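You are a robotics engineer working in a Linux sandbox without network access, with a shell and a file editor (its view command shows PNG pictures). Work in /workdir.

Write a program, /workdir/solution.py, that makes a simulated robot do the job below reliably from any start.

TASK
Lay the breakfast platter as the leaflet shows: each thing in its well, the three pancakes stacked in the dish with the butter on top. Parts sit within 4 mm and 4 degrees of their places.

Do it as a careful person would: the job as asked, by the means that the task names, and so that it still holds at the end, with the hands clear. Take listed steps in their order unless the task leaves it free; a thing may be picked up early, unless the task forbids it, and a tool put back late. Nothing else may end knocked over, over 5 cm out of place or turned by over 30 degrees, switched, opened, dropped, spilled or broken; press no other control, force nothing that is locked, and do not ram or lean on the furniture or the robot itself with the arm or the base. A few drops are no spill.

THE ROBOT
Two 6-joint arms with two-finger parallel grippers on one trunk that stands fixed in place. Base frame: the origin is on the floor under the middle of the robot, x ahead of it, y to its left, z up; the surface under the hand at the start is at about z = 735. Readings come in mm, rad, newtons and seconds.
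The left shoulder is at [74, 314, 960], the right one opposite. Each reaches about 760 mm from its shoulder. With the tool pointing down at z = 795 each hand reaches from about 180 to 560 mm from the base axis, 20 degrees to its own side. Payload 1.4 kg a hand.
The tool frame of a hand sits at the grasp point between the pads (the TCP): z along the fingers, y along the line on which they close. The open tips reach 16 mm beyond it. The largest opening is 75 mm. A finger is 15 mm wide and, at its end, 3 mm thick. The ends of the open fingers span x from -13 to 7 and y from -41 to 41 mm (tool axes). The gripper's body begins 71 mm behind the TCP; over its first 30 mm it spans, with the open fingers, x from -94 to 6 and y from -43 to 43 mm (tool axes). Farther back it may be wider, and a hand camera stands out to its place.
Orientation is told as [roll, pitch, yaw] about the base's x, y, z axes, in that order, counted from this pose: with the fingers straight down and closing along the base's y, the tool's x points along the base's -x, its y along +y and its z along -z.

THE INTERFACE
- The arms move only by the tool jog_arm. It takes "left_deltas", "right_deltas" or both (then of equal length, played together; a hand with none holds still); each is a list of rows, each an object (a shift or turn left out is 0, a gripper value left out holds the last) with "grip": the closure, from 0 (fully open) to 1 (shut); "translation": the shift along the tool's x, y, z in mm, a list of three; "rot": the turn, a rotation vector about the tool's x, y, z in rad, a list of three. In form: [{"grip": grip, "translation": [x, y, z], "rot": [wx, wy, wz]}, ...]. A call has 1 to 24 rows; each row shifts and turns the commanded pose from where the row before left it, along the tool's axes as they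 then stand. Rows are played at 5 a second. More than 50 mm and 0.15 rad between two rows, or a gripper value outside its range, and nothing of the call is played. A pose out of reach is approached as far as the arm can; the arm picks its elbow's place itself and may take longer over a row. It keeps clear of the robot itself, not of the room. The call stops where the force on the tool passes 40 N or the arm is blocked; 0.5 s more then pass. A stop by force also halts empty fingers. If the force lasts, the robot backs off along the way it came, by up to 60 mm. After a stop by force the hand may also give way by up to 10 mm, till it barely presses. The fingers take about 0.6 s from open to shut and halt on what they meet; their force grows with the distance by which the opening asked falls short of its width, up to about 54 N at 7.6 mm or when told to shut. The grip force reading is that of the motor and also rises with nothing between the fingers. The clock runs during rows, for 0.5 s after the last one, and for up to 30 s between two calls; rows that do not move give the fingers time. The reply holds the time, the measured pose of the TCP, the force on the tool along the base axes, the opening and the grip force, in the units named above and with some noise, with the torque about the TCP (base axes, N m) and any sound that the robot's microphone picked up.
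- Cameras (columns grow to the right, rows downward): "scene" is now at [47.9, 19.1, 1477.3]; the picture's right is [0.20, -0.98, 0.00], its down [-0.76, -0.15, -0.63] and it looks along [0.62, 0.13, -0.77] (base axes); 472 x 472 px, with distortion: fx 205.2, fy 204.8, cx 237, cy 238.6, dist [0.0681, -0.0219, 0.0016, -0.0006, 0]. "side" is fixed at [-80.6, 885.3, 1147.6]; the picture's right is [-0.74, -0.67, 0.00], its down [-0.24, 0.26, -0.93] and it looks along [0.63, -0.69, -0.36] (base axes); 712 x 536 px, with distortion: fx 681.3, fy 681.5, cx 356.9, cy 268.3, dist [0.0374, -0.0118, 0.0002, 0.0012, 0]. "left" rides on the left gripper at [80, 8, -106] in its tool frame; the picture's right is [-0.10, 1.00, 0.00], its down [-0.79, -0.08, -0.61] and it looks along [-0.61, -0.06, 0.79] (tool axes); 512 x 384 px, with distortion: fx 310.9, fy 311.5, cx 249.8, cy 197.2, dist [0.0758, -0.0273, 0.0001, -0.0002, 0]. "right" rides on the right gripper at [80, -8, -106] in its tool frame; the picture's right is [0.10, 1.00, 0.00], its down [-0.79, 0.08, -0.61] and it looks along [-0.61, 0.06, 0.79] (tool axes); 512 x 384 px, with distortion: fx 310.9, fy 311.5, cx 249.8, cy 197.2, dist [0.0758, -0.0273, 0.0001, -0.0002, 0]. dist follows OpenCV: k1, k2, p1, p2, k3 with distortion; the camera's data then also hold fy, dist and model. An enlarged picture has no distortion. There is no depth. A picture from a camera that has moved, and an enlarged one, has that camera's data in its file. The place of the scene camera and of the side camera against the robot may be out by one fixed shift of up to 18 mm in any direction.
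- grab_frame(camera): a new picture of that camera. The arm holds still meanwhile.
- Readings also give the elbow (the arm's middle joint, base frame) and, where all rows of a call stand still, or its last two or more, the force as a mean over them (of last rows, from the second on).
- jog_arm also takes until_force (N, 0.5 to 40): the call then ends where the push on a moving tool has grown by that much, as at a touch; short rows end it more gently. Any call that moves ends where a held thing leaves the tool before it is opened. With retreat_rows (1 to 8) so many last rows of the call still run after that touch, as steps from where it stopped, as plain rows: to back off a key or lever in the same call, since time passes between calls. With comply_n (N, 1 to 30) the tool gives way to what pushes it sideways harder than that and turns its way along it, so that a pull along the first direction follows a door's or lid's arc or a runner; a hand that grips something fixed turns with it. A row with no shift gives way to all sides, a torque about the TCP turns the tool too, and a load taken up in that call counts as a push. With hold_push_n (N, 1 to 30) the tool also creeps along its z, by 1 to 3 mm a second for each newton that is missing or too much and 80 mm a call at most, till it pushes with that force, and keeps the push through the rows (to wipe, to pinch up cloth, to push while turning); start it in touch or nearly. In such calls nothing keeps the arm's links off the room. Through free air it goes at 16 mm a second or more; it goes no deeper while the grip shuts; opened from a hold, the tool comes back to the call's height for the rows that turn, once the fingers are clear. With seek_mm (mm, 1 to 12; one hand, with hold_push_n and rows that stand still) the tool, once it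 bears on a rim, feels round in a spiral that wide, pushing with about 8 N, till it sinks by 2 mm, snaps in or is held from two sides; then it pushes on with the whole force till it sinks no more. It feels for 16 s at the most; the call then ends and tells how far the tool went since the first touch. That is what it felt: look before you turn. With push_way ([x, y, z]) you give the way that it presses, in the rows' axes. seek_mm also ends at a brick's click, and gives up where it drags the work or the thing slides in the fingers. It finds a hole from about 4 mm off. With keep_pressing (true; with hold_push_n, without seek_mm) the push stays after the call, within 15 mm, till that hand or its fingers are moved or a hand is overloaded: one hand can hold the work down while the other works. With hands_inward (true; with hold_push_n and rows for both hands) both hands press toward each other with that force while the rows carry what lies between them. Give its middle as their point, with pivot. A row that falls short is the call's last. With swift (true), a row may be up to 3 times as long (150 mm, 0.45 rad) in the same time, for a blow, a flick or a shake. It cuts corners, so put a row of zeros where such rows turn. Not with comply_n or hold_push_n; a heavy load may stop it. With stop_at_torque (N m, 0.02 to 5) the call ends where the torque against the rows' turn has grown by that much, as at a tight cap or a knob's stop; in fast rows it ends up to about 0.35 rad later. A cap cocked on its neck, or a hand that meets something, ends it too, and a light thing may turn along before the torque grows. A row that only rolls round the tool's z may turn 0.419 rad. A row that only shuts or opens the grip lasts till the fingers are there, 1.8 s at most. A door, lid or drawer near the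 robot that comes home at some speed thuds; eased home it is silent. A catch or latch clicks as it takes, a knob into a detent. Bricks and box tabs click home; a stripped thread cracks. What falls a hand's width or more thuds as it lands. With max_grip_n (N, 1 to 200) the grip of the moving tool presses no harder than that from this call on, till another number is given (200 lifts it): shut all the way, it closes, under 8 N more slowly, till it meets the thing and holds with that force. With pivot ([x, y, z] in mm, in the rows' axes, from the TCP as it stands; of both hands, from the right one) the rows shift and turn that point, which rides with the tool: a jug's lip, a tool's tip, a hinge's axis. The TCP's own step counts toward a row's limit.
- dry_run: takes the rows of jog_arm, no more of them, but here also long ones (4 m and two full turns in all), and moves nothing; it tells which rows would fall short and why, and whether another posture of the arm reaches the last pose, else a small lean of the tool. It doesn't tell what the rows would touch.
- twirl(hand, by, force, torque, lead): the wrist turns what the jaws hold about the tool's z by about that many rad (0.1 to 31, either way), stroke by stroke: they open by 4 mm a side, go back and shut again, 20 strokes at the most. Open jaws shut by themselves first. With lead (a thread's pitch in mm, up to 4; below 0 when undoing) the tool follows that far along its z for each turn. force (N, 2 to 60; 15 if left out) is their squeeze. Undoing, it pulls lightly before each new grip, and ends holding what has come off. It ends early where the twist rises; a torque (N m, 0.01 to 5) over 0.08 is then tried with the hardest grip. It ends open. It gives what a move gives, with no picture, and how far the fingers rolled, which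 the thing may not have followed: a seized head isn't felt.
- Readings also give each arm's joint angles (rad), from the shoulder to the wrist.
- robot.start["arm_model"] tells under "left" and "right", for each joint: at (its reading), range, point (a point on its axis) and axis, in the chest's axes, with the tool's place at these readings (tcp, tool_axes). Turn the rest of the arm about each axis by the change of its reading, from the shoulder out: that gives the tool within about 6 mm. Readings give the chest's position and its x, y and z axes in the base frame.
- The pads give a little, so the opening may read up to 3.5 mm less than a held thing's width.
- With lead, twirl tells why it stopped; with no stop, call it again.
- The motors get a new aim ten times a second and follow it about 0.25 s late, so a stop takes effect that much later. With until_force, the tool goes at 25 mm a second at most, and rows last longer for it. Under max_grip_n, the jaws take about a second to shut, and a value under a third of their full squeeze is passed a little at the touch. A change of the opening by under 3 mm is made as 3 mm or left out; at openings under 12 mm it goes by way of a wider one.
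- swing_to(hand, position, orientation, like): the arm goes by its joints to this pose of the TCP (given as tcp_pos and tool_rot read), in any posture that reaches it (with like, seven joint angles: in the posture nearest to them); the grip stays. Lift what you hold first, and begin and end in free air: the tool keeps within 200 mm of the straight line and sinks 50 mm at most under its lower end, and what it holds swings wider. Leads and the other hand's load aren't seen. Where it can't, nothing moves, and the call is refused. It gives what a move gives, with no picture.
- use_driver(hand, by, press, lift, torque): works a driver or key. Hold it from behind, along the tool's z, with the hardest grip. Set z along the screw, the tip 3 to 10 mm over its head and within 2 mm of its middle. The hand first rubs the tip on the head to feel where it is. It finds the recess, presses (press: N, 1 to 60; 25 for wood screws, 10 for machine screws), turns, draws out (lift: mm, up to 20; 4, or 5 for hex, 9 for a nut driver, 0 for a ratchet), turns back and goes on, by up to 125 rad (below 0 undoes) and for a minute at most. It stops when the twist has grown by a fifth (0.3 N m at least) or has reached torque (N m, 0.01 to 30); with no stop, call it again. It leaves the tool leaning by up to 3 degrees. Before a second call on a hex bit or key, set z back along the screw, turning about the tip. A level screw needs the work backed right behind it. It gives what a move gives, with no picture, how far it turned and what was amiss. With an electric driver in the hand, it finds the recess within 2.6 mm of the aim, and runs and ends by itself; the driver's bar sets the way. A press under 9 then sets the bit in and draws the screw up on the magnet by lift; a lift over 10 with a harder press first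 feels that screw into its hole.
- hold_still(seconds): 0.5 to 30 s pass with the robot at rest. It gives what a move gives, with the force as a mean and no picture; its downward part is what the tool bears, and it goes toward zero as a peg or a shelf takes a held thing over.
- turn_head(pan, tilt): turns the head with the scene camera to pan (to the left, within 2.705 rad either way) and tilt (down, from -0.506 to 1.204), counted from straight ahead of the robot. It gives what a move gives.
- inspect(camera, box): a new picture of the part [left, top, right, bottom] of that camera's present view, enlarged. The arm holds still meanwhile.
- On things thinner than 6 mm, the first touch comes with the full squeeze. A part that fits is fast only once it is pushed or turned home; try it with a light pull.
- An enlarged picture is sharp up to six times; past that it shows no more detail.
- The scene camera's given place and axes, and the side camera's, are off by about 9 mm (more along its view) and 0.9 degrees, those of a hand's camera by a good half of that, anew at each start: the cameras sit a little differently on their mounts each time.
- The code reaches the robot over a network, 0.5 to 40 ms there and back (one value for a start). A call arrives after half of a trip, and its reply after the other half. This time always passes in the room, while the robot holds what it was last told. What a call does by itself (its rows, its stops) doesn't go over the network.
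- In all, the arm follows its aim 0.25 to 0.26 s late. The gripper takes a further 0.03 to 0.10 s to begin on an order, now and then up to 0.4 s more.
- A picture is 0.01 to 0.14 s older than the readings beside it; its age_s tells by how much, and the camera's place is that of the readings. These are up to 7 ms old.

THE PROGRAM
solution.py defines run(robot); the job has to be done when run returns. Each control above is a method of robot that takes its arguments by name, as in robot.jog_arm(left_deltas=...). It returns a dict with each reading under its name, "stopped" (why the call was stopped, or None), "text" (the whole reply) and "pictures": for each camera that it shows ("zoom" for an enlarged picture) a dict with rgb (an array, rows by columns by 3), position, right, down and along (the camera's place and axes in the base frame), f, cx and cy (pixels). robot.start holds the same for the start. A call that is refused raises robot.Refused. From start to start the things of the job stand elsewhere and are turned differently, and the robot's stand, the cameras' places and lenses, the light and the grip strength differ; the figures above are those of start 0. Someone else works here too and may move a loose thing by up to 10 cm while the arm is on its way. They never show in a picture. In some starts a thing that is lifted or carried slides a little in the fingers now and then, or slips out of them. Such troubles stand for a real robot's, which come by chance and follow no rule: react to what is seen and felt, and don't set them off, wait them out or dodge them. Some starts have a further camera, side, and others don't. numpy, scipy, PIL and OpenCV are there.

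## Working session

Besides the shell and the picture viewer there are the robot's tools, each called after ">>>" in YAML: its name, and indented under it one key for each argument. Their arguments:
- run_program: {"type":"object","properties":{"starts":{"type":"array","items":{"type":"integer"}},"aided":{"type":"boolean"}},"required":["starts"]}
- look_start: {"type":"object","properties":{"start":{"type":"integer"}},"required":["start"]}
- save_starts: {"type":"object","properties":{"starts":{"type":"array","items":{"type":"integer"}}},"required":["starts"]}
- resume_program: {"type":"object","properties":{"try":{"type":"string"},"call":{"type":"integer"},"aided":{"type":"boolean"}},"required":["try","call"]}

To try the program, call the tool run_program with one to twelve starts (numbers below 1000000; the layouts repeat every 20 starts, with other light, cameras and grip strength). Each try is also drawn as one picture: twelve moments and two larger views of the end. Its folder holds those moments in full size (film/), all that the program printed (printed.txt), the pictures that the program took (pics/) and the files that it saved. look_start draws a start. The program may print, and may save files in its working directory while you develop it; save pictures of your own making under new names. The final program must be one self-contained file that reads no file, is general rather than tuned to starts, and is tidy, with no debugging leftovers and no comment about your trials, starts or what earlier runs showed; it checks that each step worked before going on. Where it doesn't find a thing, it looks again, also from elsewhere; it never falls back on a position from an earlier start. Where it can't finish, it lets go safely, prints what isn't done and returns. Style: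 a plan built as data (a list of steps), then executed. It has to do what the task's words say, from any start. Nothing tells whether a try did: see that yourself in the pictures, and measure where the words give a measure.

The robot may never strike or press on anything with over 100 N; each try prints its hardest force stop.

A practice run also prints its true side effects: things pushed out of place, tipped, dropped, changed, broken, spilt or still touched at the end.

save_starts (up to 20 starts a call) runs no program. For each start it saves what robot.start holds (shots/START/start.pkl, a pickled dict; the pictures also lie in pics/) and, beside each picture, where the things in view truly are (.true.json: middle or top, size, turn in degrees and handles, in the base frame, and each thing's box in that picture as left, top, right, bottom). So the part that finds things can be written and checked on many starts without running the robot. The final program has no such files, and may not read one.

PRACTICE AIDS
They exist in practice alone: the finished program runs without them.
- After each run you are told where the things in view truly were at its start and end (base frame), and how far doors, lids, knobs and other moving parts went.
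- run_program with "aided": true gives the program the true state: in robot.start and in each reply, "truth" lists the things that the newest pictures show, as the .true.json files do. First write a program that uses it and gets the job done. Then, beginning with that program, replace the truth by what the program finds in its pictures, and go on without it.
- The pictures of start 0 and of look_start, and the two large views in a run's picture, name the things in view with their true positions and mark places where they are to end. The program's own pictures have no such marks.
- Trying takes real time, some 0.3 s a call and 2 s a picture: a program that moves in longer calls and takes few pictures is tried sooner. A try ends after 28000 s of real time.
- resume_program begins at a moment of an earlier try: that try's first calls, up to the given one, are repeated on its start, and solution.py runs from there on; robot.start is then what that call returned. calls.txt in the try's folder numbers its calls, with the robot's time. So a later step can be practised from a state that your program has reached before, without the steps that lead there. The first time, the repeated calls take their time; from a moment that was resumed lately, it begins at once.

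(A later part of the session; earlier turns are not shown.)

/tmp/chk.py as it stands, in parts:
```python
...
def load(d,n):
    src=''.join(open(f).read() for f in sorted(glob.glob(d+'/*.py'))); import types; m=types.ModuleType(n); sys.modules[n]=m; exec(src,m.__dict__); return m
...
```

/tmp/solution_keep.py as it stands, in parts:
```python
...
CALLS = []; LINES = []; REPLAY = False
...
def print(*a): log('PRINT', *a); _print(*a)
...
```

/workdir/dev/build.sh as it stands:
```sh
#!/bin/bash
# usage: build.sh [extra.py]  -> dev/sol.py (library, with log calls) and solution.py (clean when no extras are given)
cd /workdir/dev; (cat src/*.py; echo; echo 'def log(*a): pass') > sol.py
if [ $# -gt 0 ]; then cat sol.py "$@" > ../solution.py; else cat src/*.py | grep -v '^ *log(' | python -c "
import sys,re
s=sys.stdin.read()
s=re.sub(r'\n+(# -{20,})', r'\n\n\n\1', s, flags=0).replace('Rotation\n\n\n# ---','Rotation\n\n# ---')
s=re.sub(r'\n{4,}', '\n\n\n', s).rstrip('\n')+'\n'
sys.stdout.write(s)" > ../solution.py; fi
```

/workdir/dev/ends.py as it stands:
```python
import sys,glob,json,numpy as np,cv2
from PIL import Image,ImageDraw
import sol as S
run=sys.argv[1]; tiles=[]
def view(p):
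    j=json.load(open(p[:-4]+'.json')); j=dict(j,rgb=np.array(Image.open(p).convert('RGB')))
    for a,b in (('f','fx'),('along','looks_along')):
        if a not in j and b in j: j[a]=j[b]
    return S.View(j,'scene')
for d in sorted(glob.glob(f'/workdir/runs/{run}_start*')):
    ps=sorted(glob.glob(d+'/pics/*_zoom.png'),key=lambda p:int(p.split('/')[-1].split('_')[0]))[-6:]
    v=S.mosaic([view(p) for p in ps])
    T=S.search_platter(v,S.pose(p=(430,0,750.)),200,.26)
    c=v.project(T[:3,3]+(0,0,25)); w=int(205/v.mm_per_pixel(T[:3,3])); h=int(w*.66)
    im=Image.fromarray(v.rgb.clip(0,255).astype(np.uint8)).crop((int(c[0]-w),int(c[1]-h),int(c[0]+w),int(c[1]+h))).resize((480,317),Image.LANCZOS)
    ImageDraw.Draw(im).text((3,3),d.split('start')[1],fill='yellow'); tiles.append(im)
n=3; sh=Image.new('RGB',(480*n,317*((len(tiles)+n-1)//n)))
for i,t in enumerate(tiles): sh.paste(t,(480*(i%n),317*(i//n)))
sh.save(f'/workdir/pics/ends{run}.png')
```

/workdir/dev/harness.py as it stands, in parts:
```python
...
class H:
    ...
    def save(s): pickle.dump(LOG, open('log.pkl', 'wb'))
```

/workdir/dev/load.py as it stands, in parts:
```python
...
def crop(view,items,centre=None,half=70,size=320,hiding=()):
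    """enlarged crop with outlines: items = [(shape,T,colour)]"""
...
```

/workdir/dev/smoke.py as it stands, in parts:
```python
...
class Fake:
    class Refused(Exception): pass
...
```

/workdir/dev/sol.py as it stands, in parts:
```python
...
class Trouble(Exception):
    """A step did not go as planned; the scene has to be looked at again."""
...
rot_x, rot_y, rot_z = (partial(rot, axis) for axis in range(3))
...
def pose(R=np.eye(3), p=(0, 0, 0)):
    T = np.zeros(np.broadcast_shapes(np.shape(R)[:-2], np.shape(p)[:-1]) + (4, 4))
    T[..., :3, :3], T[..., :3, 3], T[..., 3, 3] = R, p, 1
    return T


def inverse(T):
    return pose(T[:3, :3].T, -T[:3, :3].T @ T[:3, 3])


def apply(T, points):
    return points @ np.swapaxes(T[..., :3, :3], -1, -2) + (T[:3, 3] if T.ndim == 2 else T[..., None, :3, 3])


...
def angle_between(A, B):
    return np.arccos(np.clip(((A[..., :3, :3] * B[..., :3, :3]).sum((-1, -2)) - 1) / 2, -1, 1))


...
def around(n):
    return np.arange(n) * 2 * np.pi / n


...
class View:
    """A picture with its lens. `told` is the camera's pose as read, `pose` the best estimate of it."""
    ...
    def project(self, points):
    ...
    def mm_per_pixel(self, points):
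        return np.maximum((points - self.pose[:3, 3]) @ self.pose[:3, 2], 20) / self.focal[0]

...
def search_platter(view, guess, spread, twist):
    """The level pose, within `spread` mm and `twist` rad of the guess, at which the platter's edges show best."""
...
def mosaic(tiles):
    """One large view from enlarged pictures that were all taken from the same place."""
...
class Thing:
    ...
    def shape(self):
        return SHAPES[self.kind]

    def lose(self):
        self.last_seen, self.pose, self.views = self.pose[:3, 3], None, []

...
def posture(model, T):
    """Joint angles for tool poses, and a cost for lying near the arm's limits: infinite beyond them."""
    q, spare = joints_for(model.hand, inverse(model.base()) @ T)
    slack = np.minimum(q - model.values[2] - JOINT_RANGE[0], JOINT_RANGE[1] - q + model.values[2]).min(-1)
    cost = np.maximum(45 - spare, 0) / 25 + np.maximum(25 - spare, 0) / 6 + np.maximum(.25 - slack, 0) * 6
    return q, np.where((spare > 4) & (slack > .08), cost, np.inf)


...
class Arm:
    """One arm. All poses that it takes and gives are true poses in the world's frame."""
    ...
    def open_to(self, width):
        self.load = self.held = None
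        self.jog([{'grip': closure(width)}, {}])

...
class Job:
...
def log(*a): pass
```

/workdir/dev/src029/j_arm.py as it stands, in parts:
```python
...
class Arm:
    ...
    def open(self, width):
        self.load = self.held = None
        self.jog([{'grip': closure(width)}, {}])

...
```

View /workdir/pics/ends030.png

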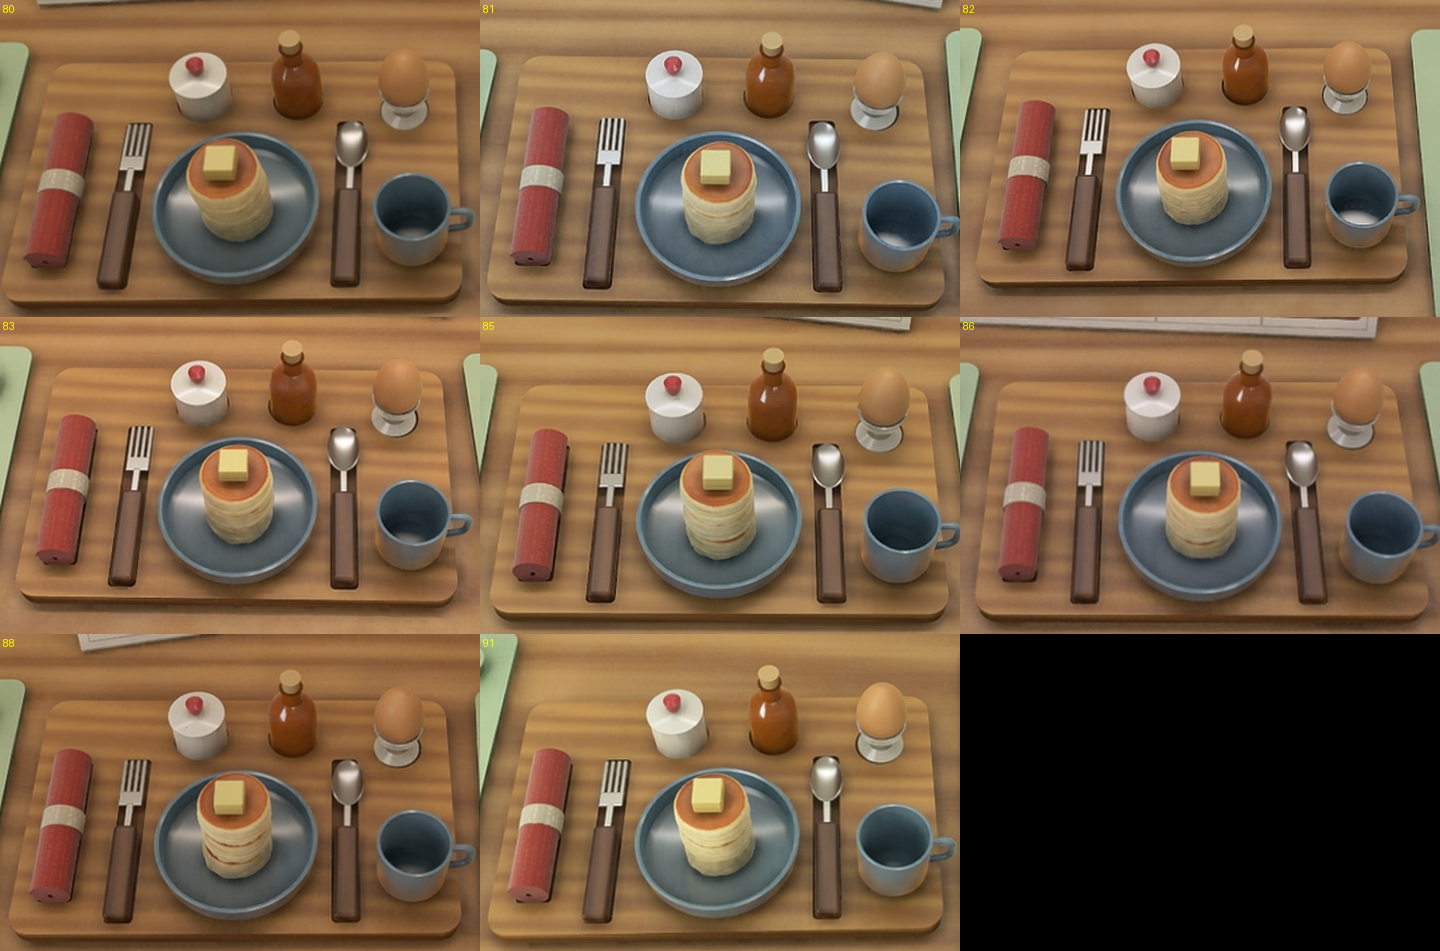

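>>> run_program:
  starts: [84,87,89,90,92,93,94,95]

```text
start 84: the program ran to its end; ended at 1361 s after 639 calls; force stops 0; side effects: none; picture: runs/031_start84/film.png
truly, at the start (base frame, mm): breakfast platter middle [365.0, 75.0, 742.0], turned -90.0 degrees; blue pancake dish middle [433.0, 445.0, 756.0], turned -90.0 degrees; mini pancake middle [311.0, 506.0, 755.0], turned 139.0 degrees; mini pancake middle [300.0, 385.0, 755.0], turned -20.0 degrees; mini pancake middle [198.0, 413.0, 755.0], turned -3.0 degrees; butter cube middle [195.0, 308.0, 750.0], turned -170.0 degrees; white egg cup middle [380.0, 305.0, 762.0], turned -102.0 degrees; boiled egg middle [299.0, 272.0, 767.0], turned 45.0 degrees; blue coffee cup middle [454.0, -164.0, 772.0], turned -21.0 degrees; corked syrup cruet middle [580.0, -318.0, 756.0], turned -79.0 degrees; white jam pot middle [404.0, -386.0, 761.0], turned -141.0 degrees; jam pot lid middle [309.0, -307.0, 756.0], turned 40.0 degrees; rolled red napkin middle [306.0, -175.0, 759.0], turned -98.0 degrees; dessert fork middle [274.0, -234.0, 751.0], turned -85.0 degrees; egg spoon middle [210.0, -399.0, 751.0], turned 176.0 degrees; green prep board middle [337.0, -259.0, 739.0], turned -87.0 degrees
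truly, at the end (base frame, mm): breakfast platter middle [365.0, 75.0, 742.0], turned -90.0 degrees; blue pancake dish middle [324.0, 75.0, 758.0], turned -71.0 degrees; mini pancake middle [327.0, 75.0, 811.0], turned 136.0 degrees; mini pancake middle [324.0, 77.0, 763.0], turned -9.0 degrees; mini pancake middle [325.0, 77.0, 787.0], turned 23.0 degrees; butter cube middle [326.0, 75.0, 830.0], turned 179.0 degrees; white egg cup middle [426.0, -60.0, 764.0], turned -58.0 degrees; boiled egg middle [426.0, -59.0, 801.0], turned 177.0 degrees; blue coffee cup middle [302.0, -76.0, 774.0], turned -90.0 degrees; corked syrup cruet middle [438.0, 32.0, 790.0], turned -113.0 degrees; white jam pot middle [438.0, 114.0, 765.0], turned 5.0 degrees; jam pot lid middle [438.0, 113.0, 792.0], turned 140.0 degrees; rolled red napkin middle [343.0, 222.0, 762.0], turned -90.0 degrees; dessert fork middle [338.0, 168.0, 753.0], turned -90.0 degrees; egg spoon middle [337.0, -13.0, 753.0], turned -90.0 degrees; green prep board middle [345.0, 403.0, 746.0], turned -90.0 degrees
butter: no way to move the butter
spoon: the fingers did not get down around the spoon
spoon: the fingers did not get down around the spoon
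spoon: the fingers did not get down around the spoon
spoon: no steady view of the spoon
fork: the fingers did not close on the fork as expected
The platter is laid.

start 87: the program ran to its end; ended at 1296 s after 575 calls; force stops 0; side effects: none; picture: runs/031_start87/film.png
truly, at the start (base frame, mm): breakfast platter middle [365.0, 75.0, 742.0], turned -90.0 degrees; blue pancake dish middle [459.0, 502.0, 756.0], turned 63.0 degrees; mini pancake middle [316.0, 481.0, 755.0], turned -90.0 degrees; mini pancake middle [317.0, 357.0, 755.0], turned 16.0 degrees; mini pancake middle [225.0, 447.0, 755.0], turned 175.0 degrees; butter cube middle [183.0, 286.0, 747.0], turned -173.0 degrees; white egg cup middle [387.0, 323.0, 762.0], turned -90.0 degrees; boiled egg middle [486.0, 265.0, 758.0], turned 165.0 degrees; blue coffee cup middle [472.0, -213.0, 772.0], turned -85.0 degrees; corked syrup cruet middle [446.0, -371.0, 788.0], turned 130.0 degrees; white jam pot middle [410.0, -297.0, 763.0], turned -180.0 degrees; jam pot lid middle [342.0, -377.0, 755.0], turned -116.0 degrees; rolled red napkin middle [344.0, -157.0, 759.0], turned 76.0 degrees; dessert fork middle [291.0, -221.0, 751.0], turned -91.0 degrees; egg spoon middle [238.0, -319.0, 751.0], turned 24.0 degrees; wooden crank knob middle [460.0, -540.0, 753.0], turned -90.0 degrees
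truly, at the end (base frame, mm): breakfast platter middle [365.0, 75.0, 742.0], turned -90.0 degrees; blue pancake dish middle [326.0, 74.0, 758.0], turned 73.0 degrees; mini pancake middle [325.0, 74.0, 811.0], turned -106.0 degrees; mini pancake middle [326.0, 75.0, 763.0], turned 122.0 degrees; mini pancake middle [327.0, 74.0, 787.0], turned -170.0 degrees; butter cube middle [325.0, 73.0, 830.0], turned 90.0 degrees; white egg cup middle [427.0, -59.0, 764.0], turned 122.0 degrees; boiled egg middle [427.0, -59.0, 801.0], turned -106.0 degrees; blue coffee cup middle [302.0, -76.0, 774.0], turned -90.0 degrees; corked syrup cruet middle [438.0, 32.0, 790.0], turned 28.0 degrees; white jam pot middle [438.0, 114.0, 765.0], turned -77.0 degrees; jam pot lid middle [438.0, 114.0, 792.0], turned 22.0 degrees; rolled red napkin middle [343.0, 222.0, 762.0], turned 90.0 degrees; dessert fork middle [336.0, 169.0, 753.0], turned -90.0 degrees; egg spoon middle [336.0, -14.0, 753.0], turned -90.0 degrees; green prep board middle [354.0, 407.0, 746.0], turned -90.0 degrees
The platter is laid.

start 89: the program ran to its end; ended at 1188 s after 539 calls; force stops 0; side effects: none; picture: runs/031_start89/film.png
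truly, at the start (base frame, mm): breakfast platter middle [406.0, -32.0, 742.0], turned -91.0 degrees; blue pancake dish middle [480.0, 434.0, 755.0], turned -152.0 degrees; mini pancake middle [351.0, 377.0, 755.0], turned -89.0 degrees; mini pancake middle [345.0, 231.0, 755.0], turned 123.0 degrees; mini pancake middle [263.0, 362.0, 755.0], turned 51.0 degrees; butter cube middle [251.0, 203.0, 750.0], turned -27.0 degrees; white egg cup middle [535.0, 195.0, 762.0], turned -97.0 degrees; boiled egg middle [436.0, 276.0, 770.0], turned -176.0 degrees; blue coffee cup middle [511.0, -291.0, 772.0], turned -121.0 degrees; corked syrup cruet middle [626.0, -416.0, 756.0], turned -89.0 degrees; white jam pot middle [488.0, -394.0, 763.0], turned 174.0 degrees; jam pot lid middle [399.0, -456.0, 756.0], turned 157.0 degrees; rolled red napkin middle [336.0, -263.0, 759.0], turned -91.0 degrees; dessert fork middle [335.0, -323.0, 751.0], turned -89.0 degrees; egg spoon middle [334.0, -379.0, 751.0], turned -93.0 degrees; green prep board middle [397.0, -352.0, 739.0], turned -91.0 degrees
truly, at the end (base frame, mm): breakfast platter middle [406.0, -32.0, 742.0], turned -90.0 degrees; blue pancake dish middle [365.0, -33.0, 758.0], turned 97.0 degrees; mini pancake middle [367.0, -31.0, 811.0], turned -98.0 degrees; mini pancake middle [367.0, -33.0, 763.0], turned 147.0 degrees; mini pancake middle [367.0, -30.0, 787.0], turned 28.0 degrees; butter cube middle [367.0, -31.0, 830.0], turned -91.0 degrees; white egg cup middle [465.0, -168.0, 764.0], turned -35.0 degrees; boiled egg middle [465.0, -168.0, 801.0], turned 76.0 degrees; blue coffee cup middle [341.0, -182.0, 774.0], turned -90.0 degrees; corked syrup cruet middle [479.0, -73.0, 790.0], turned 113.0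 degrees; white jam pot middle [479.0, 6.0, 765.0], turned -46.0 degrees; jam pot lid middle [478.0, 5.0, 792.0], turned -69.0 degrees; rolled red napkin middle [386.0, 112.0, 761.0], turned -90.0 degrees; dessert fork middle [376.0, 60.0, 753.0], turned -90.0 degrees; egg spoon middle [376.0, -119.0, 753.0], turned -91.0 degrees; green prep board middle [397.0, -352.0, 739.0], turned -91.0 degrees
The platter is laid.

start 90: the program ran to its end; ended at 1213 s after 552 calls; force stops 0; side effects: none; picture: runs/031_start90/film.png
truly, at the start (base frame, mm): breakfast platter middle [365.0, -25.0, 742.0], turned -90.0 degrees; blue pancake dish middle [488.0, 358.0, 756.0], turned 127.0 degrees; mini pancake middle [315.0, 382.0, 755.0], turned -92.0 degrees; mini pancake middle [313.0, 261.0, 755.0], turned 85.0 degrees; mini pancake middle [215.0, 347.0, 755.0], turned -34.0 degrees; butter cube middle [211.0, 257.0, 750.0], turned -27.0 degrees; white egg cup middle [380.0, 222.0, 762.0], turned -92.0 degrees; boiled egg middle [436.0, 192.0, 770.0], turned -1.0 degrees; blue coffee cup middle [481.0, -297.0, 772.0], turned 178.0 degrees; corked syrup cruet middle [470.0, -443.0, 788.0], turned -144.0 degrees; white jam pot middle [381.0, -488.0, 760.0], turned 6.0 degrees; jam pot lid middle [314.0, -438.0, 756.0], turned -94.0 degrees; rolled red napkin middle [290.0, -250.0, 759.0], turned 95.0 degrees; dessert fork middle [279.0, -322.0, 751.0], turned -92.0 degrees; egg spoon middle [186.0, -468.0, 751.0], turned -178.0 degrees; green prep board middle [339.0, -354.0, 739.0], turned -94.0 degrees
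truly, at the end (base frame, mm): breakfast platter middle [365.0, -25.0, 742.0], turned -90.0 degrees; blue pancake dish middle [324.0, -24.0, 758.0], turned 133.0 degrees; mini pancake middle [325.0, -25.0, 811.0], turned 30.0 degrees; mini pancake middle [325.0, -26.0, 763.0], turned 81.0 degrees; mini pancake middle [326.0, -25.0, 787.0], turned 34.0 degrees; butter cube middle [325.0, -25.0, 830.0], turned 89.0 degrees; white egg cup middle [427.0, -159.0, 764.0], turned -126.0 degrees; boiled egg middle [427.0, -159.0, 800.0], turned 24.0 degrees; blue coffee cup middle [302.0, -176.0, 774.0], turned -90.0 degrees; corked syrup cruet middle [438.0, -68.0, 790.0], turned -97.0 degrees; white jam pot middle [438.0, 14.0, 765.0], turned -124.0 degrees; jam pot lid middle [438.0, 14.0, 792.0], turned -73.0 degrees; rolled red napkin middle [344.0, 121.0, 762.0], turned 90.0 degrees; dessert fork middle [335.0, 67.0, 753.0], turned -90.0 degrees; egg spoon middle [336.0, -113.0, 753.0], turned -90.0 degrees; pump collar middle [460.0, 564.0, 744.0], turned -90.0 degrees
spoon: no way to move the spoon
fork: the fork is not where it was
The platter is laid.

start 92: the program ran to its end; ended at 1095 s after 509 calls; force stops 0; side effects: none; picture: runs/031_start92/film.png
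truly, at the start (base frame, mm): breakfast platter middle [365.0, -25.0, 742.0], turned -90.0 degrees; blue pancake dish middle [497.0, 368.0, 756.0], turned 121.0 degrees; mini pancake middle [314.0, 334.0, 755.0], turned -22.0 degrees; mini pancake middle [252.0, 203.0, 755.0], turned 92.0 degrees; mini pancake middle [216.0, 313.0, 755.0], turned -178.0 degrees; butter cube middle [232.0, 435.0, 747.0], turned 166.0 degrees; white egg cup middle [418.0, 232.0, 762.0], turned 173.0 degrees; boiled egg middle [494.0, 186.0, 770.0], turned 21.0 degrees; blue coffee cup middle [456.0, -288.0, 772.0], turned -120.0 degrees; corked syrup cruet middle [428.0, -468.0, 788.0], turned 140.0 degrees; white jam pot middle [241.0, -479.0, 762.0], turned 32.0 degrees; jam pot lid middle [319.0, -466.0, 756.0], turned 149.0 degrees; rolled red napkin middle [329.0, -270.0, 759.0], turned -92.0 degrees; dessert fork middle [281.0, -324.0, 751.0], turned -88.0 degrees; egg spoon middle [281.0, -380.0, 751.0], turned -92.0 degrees; pump collar middle [460.0, 564.0, 744.0], turned -90.0 degrees
truly, at the end (base frame, mm): breakfast platter middle [365.0, -25.0, 742.0], turned -90.0 degrees; blue pancake dish middle [324.0, -24.0, 758.0], turned 118.0 degrees; mini pancake middle [325.0, -24.0, 811.0], turned -5.0 degrees; mini pancake middle [324.0, -24.0, 763.0], turned 102.0 degrees; mini pancake middle [324.0, -25.0, 787.0], turned -107.0 degrees; butter cube middle [324.0, -24.0, 830.0], turned 89.0 degrees; white egg cup middle [427.0, -159.0, 764.0], turned 155.0 degrees; boiled egg middle [426.0, -159.0, 801.0], turned 19.0 degrees; blue coffee cup middle [302.0, -176.0, 774.0], turned -90.0 degrees; corked syrup cruet middle [438.0, -68.0, 790.0], turned 156.0 degrees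; white jam pot middle [438.0, 14.0, 765.0], turned 97.0 degrees; jam pot lid middle [437.0, 14.0, 792.0], turned -149.0 degrees; rolled red napkin middle [345.0, 121.0, 761.0], turned -90.0 degrees; dessert fork middle [336.0, 67.0, 753.0], turned -90.0 degrees; egg spoon middle [336.0, -114.0, 753.0], turned -90.0 degrees; green prep board middle [343.0, -352.0, 739.0], turned -90.0 degrees
The platter is laid.

start 93: the program ran to its end; ended at 3882 s after 1813 calls; force stops 0; side effects: breakfast pancake0 broken; breakfast pancake1 broken; breakfast pancake2 broken; picture: runs/031_start93/film.png
truly, at the start (base frame, mm): breakfast platter middle [515.0, 75.0, 742.0], turned -90.0 degrees; blue pancake dish middle [666.0, 456.0, 756.0], turned 16.0 degrees; mini pancake middle [483.0, 461.0, 755.0], turned -79.0 degrees; mini pancake middle [437.0, 305.0, 755.0], turned -103.0 degrees; mini pancake middle [392.0, 470.0, 755.0], turned 164.0 degrees; butter cube middle [463.0, 531.0, 747.0], turned -89.0 degrees; white egg cup middle [514.0, 365.0, 762.0], turned 17.0 degrees; boiled egg middle [652.0, 206.0, 754.0], turned 25.0 degrees; blue coffee cup middle [601.0, -186.0, 772.0], turned -117.0 degrees; corked syrup cruet middle [397.0, -347.0, 788.0], turned 85.0 degrees; white jam pot middle [671.0, -366.0, 760.0], turned -15.0 degrees; jam pot lid middle [494.0, -362.0, 756.0], turned 20.0 degrees; rolled red napkin middle [425.0, -170.0, 759.0], turned -87.0 degrees; dessert fork middle [428.0, -230.0, 751.0], turned -85.0 degrees; egg spoon middle [430.0, -286.0, 751.0], turned -89.0 degrees; green prep board middle [495.0, 403.0, 746.0], turned -90.0 degrees
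truly, at the end (base frame, mm): breakfast platter middle [517.0, 75.0, 742.0], turned -90.0 degrees; blue pancake dish middle [476.0, 75.0, 758.0], turned 14.0 degrees; mini pancake middle [457.0, 118.0, 772.0], turned 103.0 degrees; mini pancake middle [455.0, 39.0, 770.0], turned 108.0 degrees; mini pancake middle [482.0, 69.0, 770.0], turned 57.0 degrees; butter cube middle [545.0, 299.0, 750.0], turned 0.0 degrees; white egg cup middle [579.0, -60.0, 764.0], turned 64.0 degrees; boiled egg middle [579.0, -60.0, 800.0], turned -83.0 degrees; blue coffee cup middle [454.0, -76.0, 774.0], turned -89.0 degrees; corked syrup cruet middle [590.0, 33.0, 790.0], turned -163.0 degrees; white jam pot middle [590.0, 114.0, 765.0], turned -160.0 degrees; jam pot lid middle [590.0, 113.0, 792.0], turned 19.0 degrees; rolled red napkin middle [499.0, 222.0, 762.0], turned -90.0 degrees; dessert fork middle [487.0, 168.0, 753.0], turned -90.0 degrees; egg spoon middle [487.0, -14.0, 753.0], turned -90.0 degrees; green prep board middle [497.0, 406.0, 746.0], turned -89.0 degrees
cruet: the right arm stopped: stopped in row 9 (right hand): the held thing left the tool; the commanded pose is now the measured one
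pot: the left arm stopped: stopped in row 11 (left hand): the held thing left the tool; the commanded pose is now the measured one
pancake: the pancake is not where it was
pancake: the pancake does not get over its place
pancake: the pancake is not where it was
pancake: the left arm stopped: stopped in row 4 (left hand): the held thing left the tool; the commanded pose is now the measured one
pancake: the left arm stopped: stopped in row 6 (left hand): the held thing left the tool; the commanded pose is now the measured one
pancake: the pancake is not where it was
pancake: the pancake is not where it was
pancake: the pancake is not where it was
pancake: the left arm stopped: it lost its load
pancake: the pancake is not where it was
pancake: the pancake is not where it was
pancake: no steady view of the pancake
pancake: the left arm stopped: stopped in row 9 (left hand): the held thing left the tool; the commanded pose is now the measured one
pancake: the pancake cannot be put there the way it is held
pancake: the fingers did not close on the pancake as expected
pancake: the pancake is not where it was
pancake: the pancake is not where it was
pancake: the pancake is not where it was
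pancake: the left arm stopped: stopped in row 13 (left hand): the held thing left the tool; the commanded pose is now the measured one
Not in its place: pancake, pancake, pancake, butter

start 94: the program ran to its end; ended at 1193 s after 543 calls; force stops 0; side effects: none; picture: runs/031_start94/film.png
truly, at the start (base frame, mm): breakfast platter middle [365.0, 25.0, 742.0], turned -90.0 degrees; blue pancake dish middle [459.0, 418.0, 756.0], turned -29.0 degrees; mini pancake middle [307.0, 429.0, 755.0], turned -90.0 degrees; mini pancake middle [252.0, 318.0, 755.0], turned 63.0 degrees; mini pancake middle [196.0, 431.0, 755.0], turned 103.0 degrees; butter cube middle [200.0, 250.0, 750.0], turned -172.0 degrees; white egg cup middle [377.0, 270.0, 762.0], turned -90.0 degrees; boiled egg middle [537.0, 235.0, 755.0], turned 110.0 degrees; blue coffee cup middle [466.0, -245.0, 772.0], turned -122.0 degrees; corked syrup cruet middle [342.0, -417.0, 788.0], turned 111.0 degrees; white jam pot middle [463.0, -424.0, 763.0], turned -157.0 degrees; jam pot lid middle [244.0, -415.0, 756.0], turned -1.0 degrees; rolled red napkin middle [319.0, -211.0, 759.0], turned 89.0 degrees; dessert fork middle [320.0, -281.0, 751.0], turned -88.0 degrees; egg spoon middle [287.0, -330.0, 751.0], turned -94.0 degrees; green prep board middle [351.0, -304.0, 739.0], turned -92.0 degrees
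truly, at the end (base frame, mm): breakfast platter middle [365.0, 25.0, 742.0], turned -90.0 degrees; blue pancake dish middle [324.0, 26.0, 758.0], turned 112.0 degrees; mini pancake middle [322.0, 25.0, 787.0], turned 41.0 degrees; mini pancake middle [323.0, 27.0, 763.0], turned -150.0 degrees; mini pancake middle [323.0, 25.0, 811.0], turned 106.0 degrees; butter cube middle [324.0, 23.0, 830.0], turned -180.0 degrees; white egg cup middle [426.0, -109.0, 764.0], turned 101.0 degrees; boiled egg middle [426.0, -109.0, 800.0], turned -109.0 degrees; blue coffee cup middle [302.0, -126.0, 774.0], turned -90.0 degrees; corked syrup cruet middle [438.0, -18.0, 790.0], turned -138.0 degrees; white jam pot middle [438.0, 64.0, 765.0], turned -64.0 degrees; jam pot lid middle [438.0, 63.0, 792.0], turned -147.0 degrees; rolled red napkin middle [343.0, 173.0, 762.0], turned 90.0 degrees; dessert fork middle [335.0, 120.0, 753.0], turned -90.0 degrees; egg spoon middle [336.0, -64.0, 753.0], turned -90.0 degrees; wooden crank knob middle [460.0, -590.0, 753.0], turned -90.0 degrees
pot: the right arm stopped: stopped in row 6 (right hand): the held thing left the tool; the commanded pose is now the measured one
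The platter is laid.

start 95: the program ran to its end; ended at 1291 s after 604 calls; force stops 0; side effects: none; picture: runs/031_start95/film.png
truly, at the start (base frame, mm): breakfast platter middle [353.0, -29.0, 742.0], turned -92.0 degrees; blue pancake dish middle [471.0, 422.0, 756.0], turned -134.0 degrees; mini pancake middle [308.0, 375.0, 755.0], turned -92.0 degrees; mini pancake middle [298.0, 283.0, 755.0], turned -22.0 degrees; mini pancake middle [195.0, 197.0, 755.0], turned 88.0 degrees; butter cube middle [235.0, 428.0, 749.0], turned 44.0 degrees; white egg cup middle [387.0, 281.0, 762.0], turned 37.0 degrees; boiled egg middle [275.0, 174.0, 767.0], turned -107.0 degrees; blue coffee cup middle [456.0, -301.0, 772.0], turned -122.0 degrees; corked syrup cruet middle [570.0, -398.0, 756.0], turned -96.0 degrees; white jam pot middle [426.0, -420.0, 763.0], turned -175.0 degrees; jam pot lid middle [227.0, -457.0, 756.0], turned -113.0 degrees; rolled red napkin middle [282.0, -270.0, 759.0], turned -92.0 degrees; dessert fork middle [280.0, -330.0, 751.0], turned -90.0 degrees; egg spoon middle [278.0, -386.0, 751.0], turned -94.0 degrees; green prep board middle [344.0, 299.0, 746.0], turned -92.0 degrees
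truly, at the end (base frame, mm): breakfast platter middle [353.0, -29.0, 742.0], turned -92.0 degrees; blue pancake dish middle [313.0, -28.0, 758.0], turned -46.0 degrees; mini pancake middle [313.0, -28.0, 811.0], turned -112.0 degrees; mini pancake middle [312.0, -27.0, 787.0], turned -10.0 degrees; mini pancake middle [312.0, -28.0, 763.0], turned 98.0 degrees; butter cube middle [313.0, -28.0, 830.0], turned 88.0 degrees; white egg cup middle [410.0, -165.0, 764.0], turned -41.0 degrees; boiled egg middle [411.0, -165.0, 801.0], turned 126.0 degrees; blue coffee cup middle [285.0, -178.0, 774.0], turned -92.0 degrees; corked syrup cruet middle [424.0, -73.0, 790.0], turned -127.0 degrees; white jam pot middle [427.0, 8.0, 765.0], turned -41.0 degrees; jam pot lid middle [427.0, 7.0, 792.0], turned -25.0 degrees; rolled red napkin middle [337.0, 116.0, 762.0], turned -92.0 degrees; dessert fork middle [326.0, 66.0, 753.0], turned -92.0 degrees; egg spoon middle [322.0, -118.0, 753.0], turned -92.0 degrees; green prep board middle [341.0, -360.0, 739.0], turned -92.0 degrees
The platter is laid.
```

```bash
cd /workdir/runs/031_start93; head -5 calls.txt | cut -c1-250; grep -n 'left the tool' calls.txt | cut -c1-200 | head; ls pics | wc -l; ls film; cd /workdir/dev; python ends.py 031; sed -n 1,60p vis.py | head -40
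```

```text
1 1.1 s turn_head
2 4.9 s jog_arm
3 8.2 s jog_arm
4 8.3 s inspect
5 8.3 s inspect
770
00_0s.png
01_111s.png
02_191s.png
03_376s.png
04_589s.png
05_1022s.png
06_1266s.png
07_1737s.png
08_2139s.png
09_2931s.png
10_3425s.png
11_3882s.png
import cv2,numpy as np
def sheet(ims,cols,name,w=None,labels=None):
    out=[]
    for i,im in enumerate(ims):
        im=np.ascontiguousarray(im)
        if w: im=cv2.resize(im,(w,int(im.shape[0]*w/im.shape[1])),interpolation=cv2.INTER_AREA if w<im.shape[1] else cv2.INTER_CUBIC)
        if labels is not None: cv2.putText(im,str(labels[i]),(4,16),0,.5,(255,255,0),1,cv2.LINE_AA)
        out.append(im)
    H=max(i.shape[0] for i in out); W=max(i.shape[1] for i in out)
    rows=-(-len(out)//cols); S=np.zeros((rows*H,cols*W,3),np.uint8)
    for i,im in enumerate(out): S[i//cols*H:i//cols*H+im.shape[0],i%cols*W:i%cols*W+im.shape[1]]=im
    cv2.imwrite('/workdir/pics/'+name+'.png',S[...,::-1])
```

View /workdir/pics/ends031.png

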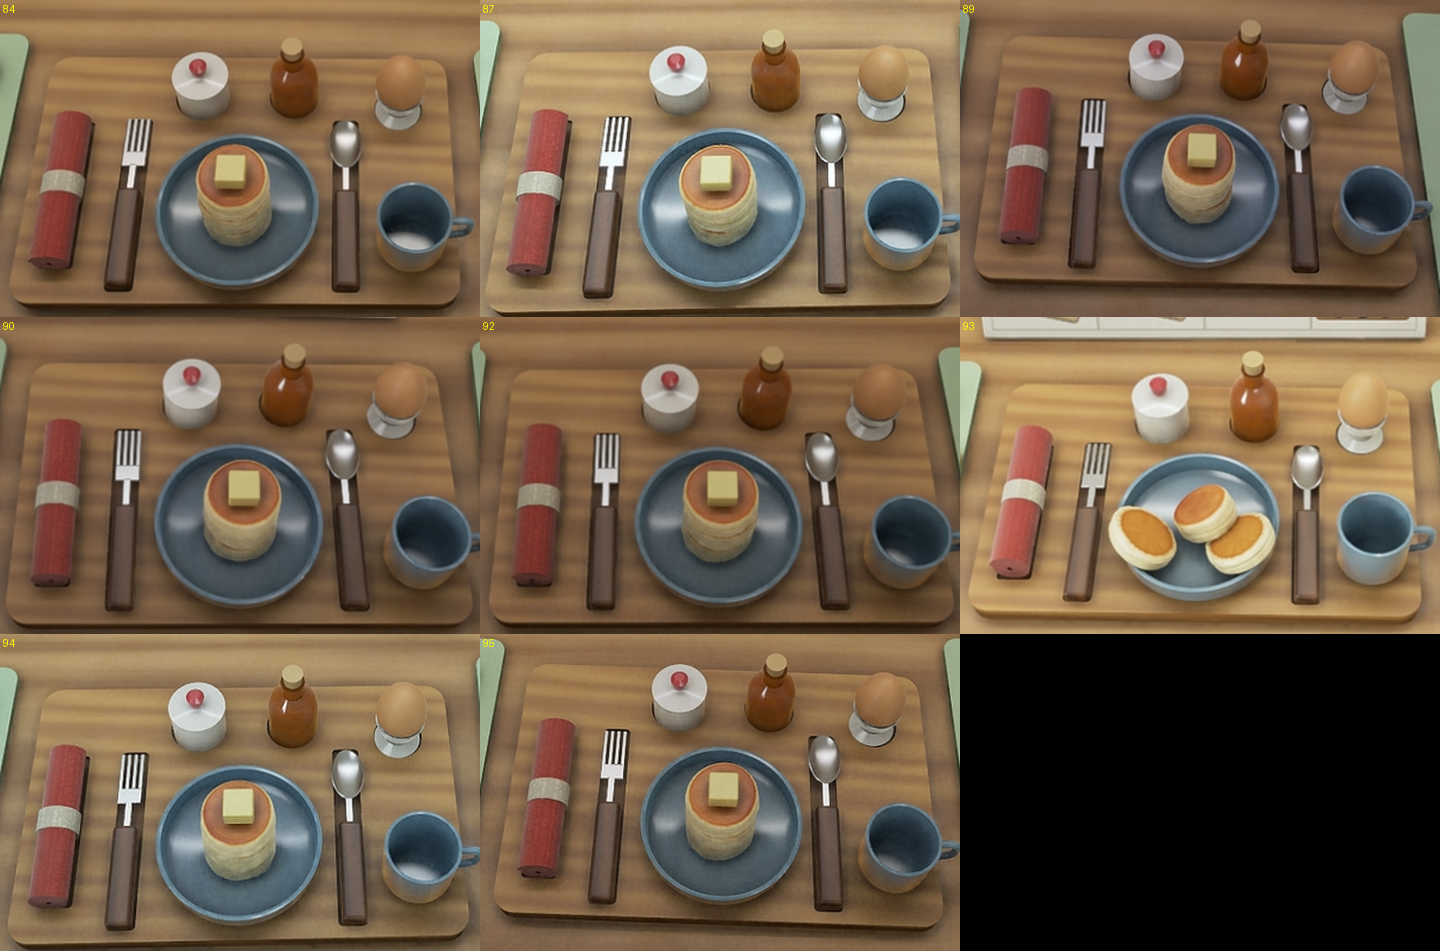

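```bash
cd /workdir/dev && cat > seq.py <<'EOF'
import sys,glob,json,numpy as np,cv2
from PIL import Image,ImageDraw
import sol as S
d=glob.glob(f'/workdir/runs/{sys.argv[1]}*')[0]; tiles=[]
def view(p):
    return S.View(dict(json.load(open(p[:-4]+'.json')),rgb=np.array(Image.open(p).convert('RGB'))),'scene')
ps=sorted(glob.glob(d+'/pics/*_zoom.png'),key=lambda p:int(p.split('/')[-1].split('_')[0]))
groups=[ps[i:i+6] for i in range(0,len(ps),6)]
print(len(groups),[g[0].split('/')[-1].split('_')[0] for g in groups])
T=None
for g in groups[int(sys.argv[2]):int(sys.argv[3])]:
    v=S.mosaic([view(p) for p in g])
    if T is None: T=S.search_platter(v,S.pose(p=(430,0,750.)),200,.26)
    c=v.project(T[:3,3]+(0,0,25)); w=int(300/v.mm_per_pixel(T[:3,3])); h=int(w*.55)
    im=Image.fromarray(v.rgb.clip(0,255).astype(np.uint8)).crop((int(c[0]-w),int(c[1]-h),int(c[0]+w),int(c[1]+h))).resize((480,264),Image.LANCZOS)
    ImageDraw.Draw(im).text((3,3),g[0].split('/')[-1],fill='yellow'); tiles.append(im)
n=3; sh=Image.new('RGB',(480*n,264*((len(tiles)+n-1)//n)))
for i,t in enumerate(tiles): sh.paste(t,(480*(i%n),264*(i//n)))
sh.save(f'/workdir/pics/seq.png')
EOF
python seq.py 031_start93 0 12
```

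```text
16 ['005', '297', '377', '398', '822', '1215', '1314', '1452', '1497', '1563', '1569', '1623', '1704', '1798', '1846', '1883']
```

View /workdir/pics/seq.png

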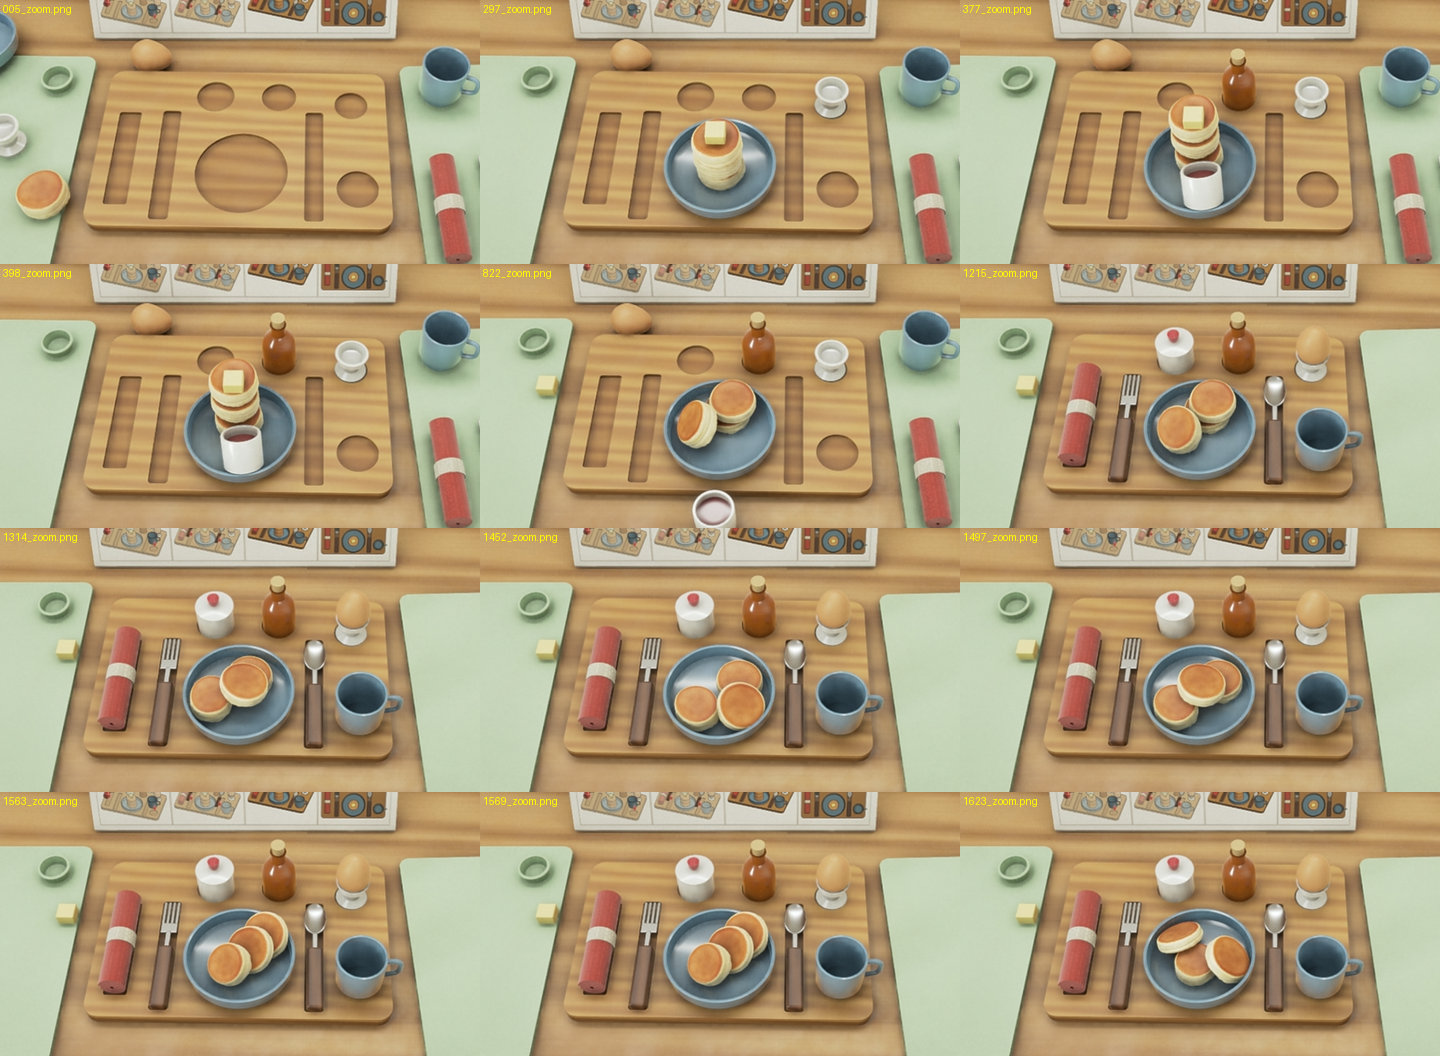

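```bash
cd /workdir/dev && cp ../solution.py /workdir/dev/clean031.py && cp -r src src031 && cat drop.py snap.py | cut -c1-220; cat load.py | cut -c1-200; bash build.sh hook.py snap.py; cd ../runs/031_start93; awk '$1>=335 && $1<=375' calls.txt | tr '\n' ';' | cut -c1-900
```

```text
# ---- dev: practise recovery by letting go of some loads in mid-carry
_travel = Arm.travel
_DROP = {}
def _dropping(s, T, room, opening=None, margin=16):
    if not _DROP:
        rng = np.random.default_rng(int(abs(s.robot.start['left_tcp_pos'][0] * 977 + s.robot.start['right_tcp_pos'][1] * 31)))
        kinds = ['dish', 'pancake', 'butter', 'egg cup', 'cruet', 'pot', 'egg', 'lid', 'cup', 'napkin', 'spoon', 'fork']
        _DROP.update({k: rng.uniform(.2, .8) for k in rng.permutation(kinds)[:4]}); _DROP['-'] = 0
    if s.load is not None and s.load.kind in _DROP:
        k = int(25 * _DROP.pop(s.load.kind)); thing = s.load
        s.offset = np.eye(4)
        up, across, down = way_over(s.model, room, s.tool, within_reach(s.model, T), s.opening, apply(s.held, thing.shape.points[:200]), margin)
        play = Arm.play
        def late(arm, aims, grip=None):
            aims = list(aims); Arm.play = play; jog = arm.jog
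            def opened(rows, **o):
                if len(rows) > 7 and arm.load is not None and left[0] <= len(rows) + 5:
                    rows[max(len(rows) - 7, 0)]['grip'] = closure(arm.opening + 12); arm.load = None
                left[0] -= len(rows)
                return jog(rows, **o)
            left = [len(aims)]; arm.jog = opened
            try: return play(arm, aims, grip)
            finally: del arm.jog
        Arm.play = late; held = s.held
        s.follow([up, across[:k + 3]], 28); Arm.play = play
        if s.load is not None: s.open_to(s.opening + 12)
        thing.pose = s.tool @ held; log('PRINT practice drop', thing.kind, thing.pose[:3, 3]); thing.lose(); s.load = s.held = None
        raise Trouble('practice drop')
    return _travel(s, T, room, opening, margin)
Arm.travel = _dropping

# ---- dev snapshots
import zlib
SNAPS = []
_vinit = View.__init__
def _vi(s, p, c): _vinit(s, p, c); s.idx = len(CALLS)
View.__init__ = _vi
import io
class _P(pickle.Pickler):
    def persistent_id(s, o):
        if isinstance(o, Spy): return ('robot',)
        if isinstance(o, View): return ('view', id(o), o.idx, o.camera, o.pose, o.slack, o.blockers)
        if isinstance(o, type) and o.__name__ in ('Job', 'Arm', 'ArmModel', 'World', 'Thing', 'Step', 'Move', 'Fit'): return ('class', o.__name__)
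def _wrap(cls, name):
    f = getattr(cls, name)
    def g(s, *a, **k):
        b = io.BytesIO(); _P(b).dump((s, a, k)); SNAPS.append((len(CALLS), name, zlib.compress(b.getvalue(), 1)))
        return f(s, *a, **k)
    setattr(cls, name, g)
for _n in ('measure', 'measure_held', 'spot', 'anchor', 'pick', 'approach', 'deliver', 'survey'):
    if hasattr(Job, _n): _wrap(Job, _n)
_run2 = run
def run(robot):
    try: _run2(robot)
    finally:
        if not REPLAY: pickle.dump(SNAPS, open('snaps.pkl', 'wb'))
"""state(run, call, name) -> (job, args) as they were when that method was entered"""
import sys,pickle,glob,zlib,io,cv2,numpy as np,functools
sys.path.insert(0,'/workdir/dev')
import sol
from sol import *
import vis
np.set_printoptions(precision=2,suppress=True,linewidth=220)
def rundir(run): return glob.glob(f'/workdir/runs/{run}*' if '_' not in run else f'/workdir/runs/{run.replace("_","_start")}')[0]
@functools.lru_cache(4)
def data(run): d=rundir(run); return pickle.load(open(d+'/calls.pkl','rb')),pickle.load(open(d+'/snaps.pkl','rb'))
def pic(run,i):
    p=list(data(run)[0][1][i-1][2]['pictures'].values())[0]; return dict(p,rgb=cv2.imdecode(p['rgb'],1))
@functools.lru_cache(30)
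def rawview(run,i,cam):
    if cam=='scene' : return mosaic([View(pic(run,j),'scene') for j in range(i-5,i+1)])
    return View(pic(run,i),cam)
def unpack(run,blob):
    import copy; seen={}
    class U(pickle.Unpickler):
        def persistent_load(s,p):
            if p[0]=='robot': return None
            if p[0]=='class': return getattr(sol,p[1])
            if p[1] not in seen:
                v=copy.copy(rawview(run,p[2],p[3])); v.idx=p[2]; v.pose,v.slack,v.blockers=p[4:7]; seen[p[1]]=v
            return seen[p[1]]
    s,a,k=U(io.BytesIO(zlib.decompress(blob))).load(); return s,a
def state(run,call,name,nth=0): return unpack(run,[b for i,n,b in data(run)[1] if i==call and n==name][nth])
def states(run,name): return [(i,functools.partial(unpack,run,b)) for i,n,b in data(run)[1] if n==name]
def crop(view,items,centre=None,half=70,size=320,hiding=()):
    """enlarged crop with outlines: items = [(shape,T,colour)]"""
    c=items[0][1][:3,3] if centre is None else centre
    uv=view.project(c); r=half/view.mm_per_pixel(c); k=size/(2*r)
    im=cv2.warpAffine(np.ascontiguousarray(view.rgb).astype(np.uint8),np.array([[k,0,size/2-k*uv[0]],[0,k,size/2-k*uv[1]]]),(size,size),flags=cv2.INTER_CUBIC)
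    for shape,T,col in items:
        pts=outline(shape,T,view,hiding or view.blockers,120)[0]
        for p in (view.project(pts)-uv)*k+size/2: cv2.circle(im,(int(p[0]*4),int(p[1]*4)),4,col,-1,cv2.LINE_AA,2)
    return im
def fmt(a):
    if isinstance(a,Thing): return a.kind
    if isinstance(a,Fit): return 'p%s z%s g%.2f m%s s%s c%.2f'%(a.pose[:3,3].round(1),a.pose[:3,2],a.grade,np.array(a.match),np.array(a.sight),a.closeness)
    if isinstance(a,(float,np.floating)): return '%.2f'%a
    if isinstance(a,tuple): return ' '.join(map(fmt,a))
    return str(a)
def verbose(): sol.log=lambda *a: print(*map(fmt,a))
335 743.0 s inspect;336 743.1 s inspect;337 743.1 s inspect;338 743.2 s inspect;339 748.6 s jog_arm;340 748.6 s grab_frame;341 755.6 s jog_arm;342 760.9 s jog_arm;343 762.7 s jog_arm;344 762.7 s grab_frame;345 766.9 s jog_arm;346 766.9 s grab_frame;347 772.0 s jog_arm;348 772.0 s grab_frame;349 780.0 s jog_arm;350 782.5 s jog_arm;351 782.6 s grab_frame;352 798.9 s jog_arm;353 799.0 s inspect;354 799.0 s inspect;355 799.0 s inspect;356 799.1 s inspect;357 799.2 s inspect;358 799.2 s inspect;359 804.6 s jog_arm;360 804.6 s grab_frame;361 822.3 s jog_arm;362 822.3 s grab_frame;363 826.2 s jog_arm;364 827.8 s jog_arm;365 829.5 s jog_arm;366 831.1 s jog_arm;367 832.6 s jog_arm;368 834.2 s jog_arm;369 837.2 s jog_arm;370 837.9 s jog_arm;371 839.9 s jog_arm;372 845.5 s jog_arm;373 846.8 s jog_arm;374 846.9 s grab_frame;375 849.3 s jog_arm;
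```

```bash
cd /workdir/dev && ls ../runs/031_start93/pics | sort -n | head -8 | tr '\n' ' '; cat ../runs/031_start93/pics/000_left.json | head -c 200; echo; cat > drop2.py <<'EOF'

# ---- dev: practise recovery by letting go of one load over the stack
_travel = Arm.travel
_DROP = {}
_init = Job.__init__
def _ji(s, robot):
    _init(s, robot); Arm.job = s
    rng = np.random.default_rng(int(abs(robot.start['left_tcp_pos'][0] * 977 + robot.start['right_tcp_pos'][1] * 31)))
    if np.linalg.norm(np.array(robot.start['pictures']['left']['position']) - KEEP) > .5:
        a = rng.uniform(0, 2 * np.pi)
        _DROP[str(rng.choice(['egg cup', 'cruet', 'pot', 'pot', 'egg cup']))] = rng.uniform(22, 45) * np.array([np.cos(a), np.sin(a), 0])
Job.__init__ = _ji
def _dropping(s, T, room, opening=None, margin=16):
    if s.load is not None and s.load.kind in _DROP:
        thing, held = s.load, s.held
        at = apply(Arm.job.world.platter, np.array([-40, 0, 88 + 46 + thing.shape.height / 2]) + _DROP[thing.kind])
        goals = np.array([pose(rot_z(a) @ (T @ held)[:3, :3], at) for a in around(24)]) @ inverse(held)
        cost = posture(s.model, goals)[1] + angle_between(goals, T)
        if np.isfinite(cost).any():
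            _DROP.pop(thing.kind)
            _travel(s, goals[cost.argmin()], room); s.open_to(s.opening + 12)
            thing.pose = s.tool @ held; log('PRINT practice drop', thing.kind, thing.pose[:3, 3]); thing.lose()
            raise Trouble('practice drop')
    return _travel(s, T, room, opening, margin)
Arm.travel = _dropping
_work = Job.work_on
def _w(s, step):
    if len(CALLS) > CAP or (STOP_AT and step.kind == STOP_AT): raise s.robot.Refused('practice ends')
    return _work(s, step)
Job.work_on = _w
CAP, STOP_AT = 950, 'egg'
EOF
```

```text
000_left.json 000_left.png 000_right.json 000_right.png 000_scene.json 000_scene.png 000_side.json 000_side.png {"position": [248.8, 231.1, 1096.4], "right": [0.105, 0.9944, 0.0072], "down": [0.7819, -0.087, 0.6172], "along": [0.6145, -0.0592, -0.7868], "f": 310.9, "cx": 249.8, "cy": 197.2, "fy": 311.5, "dist":
```

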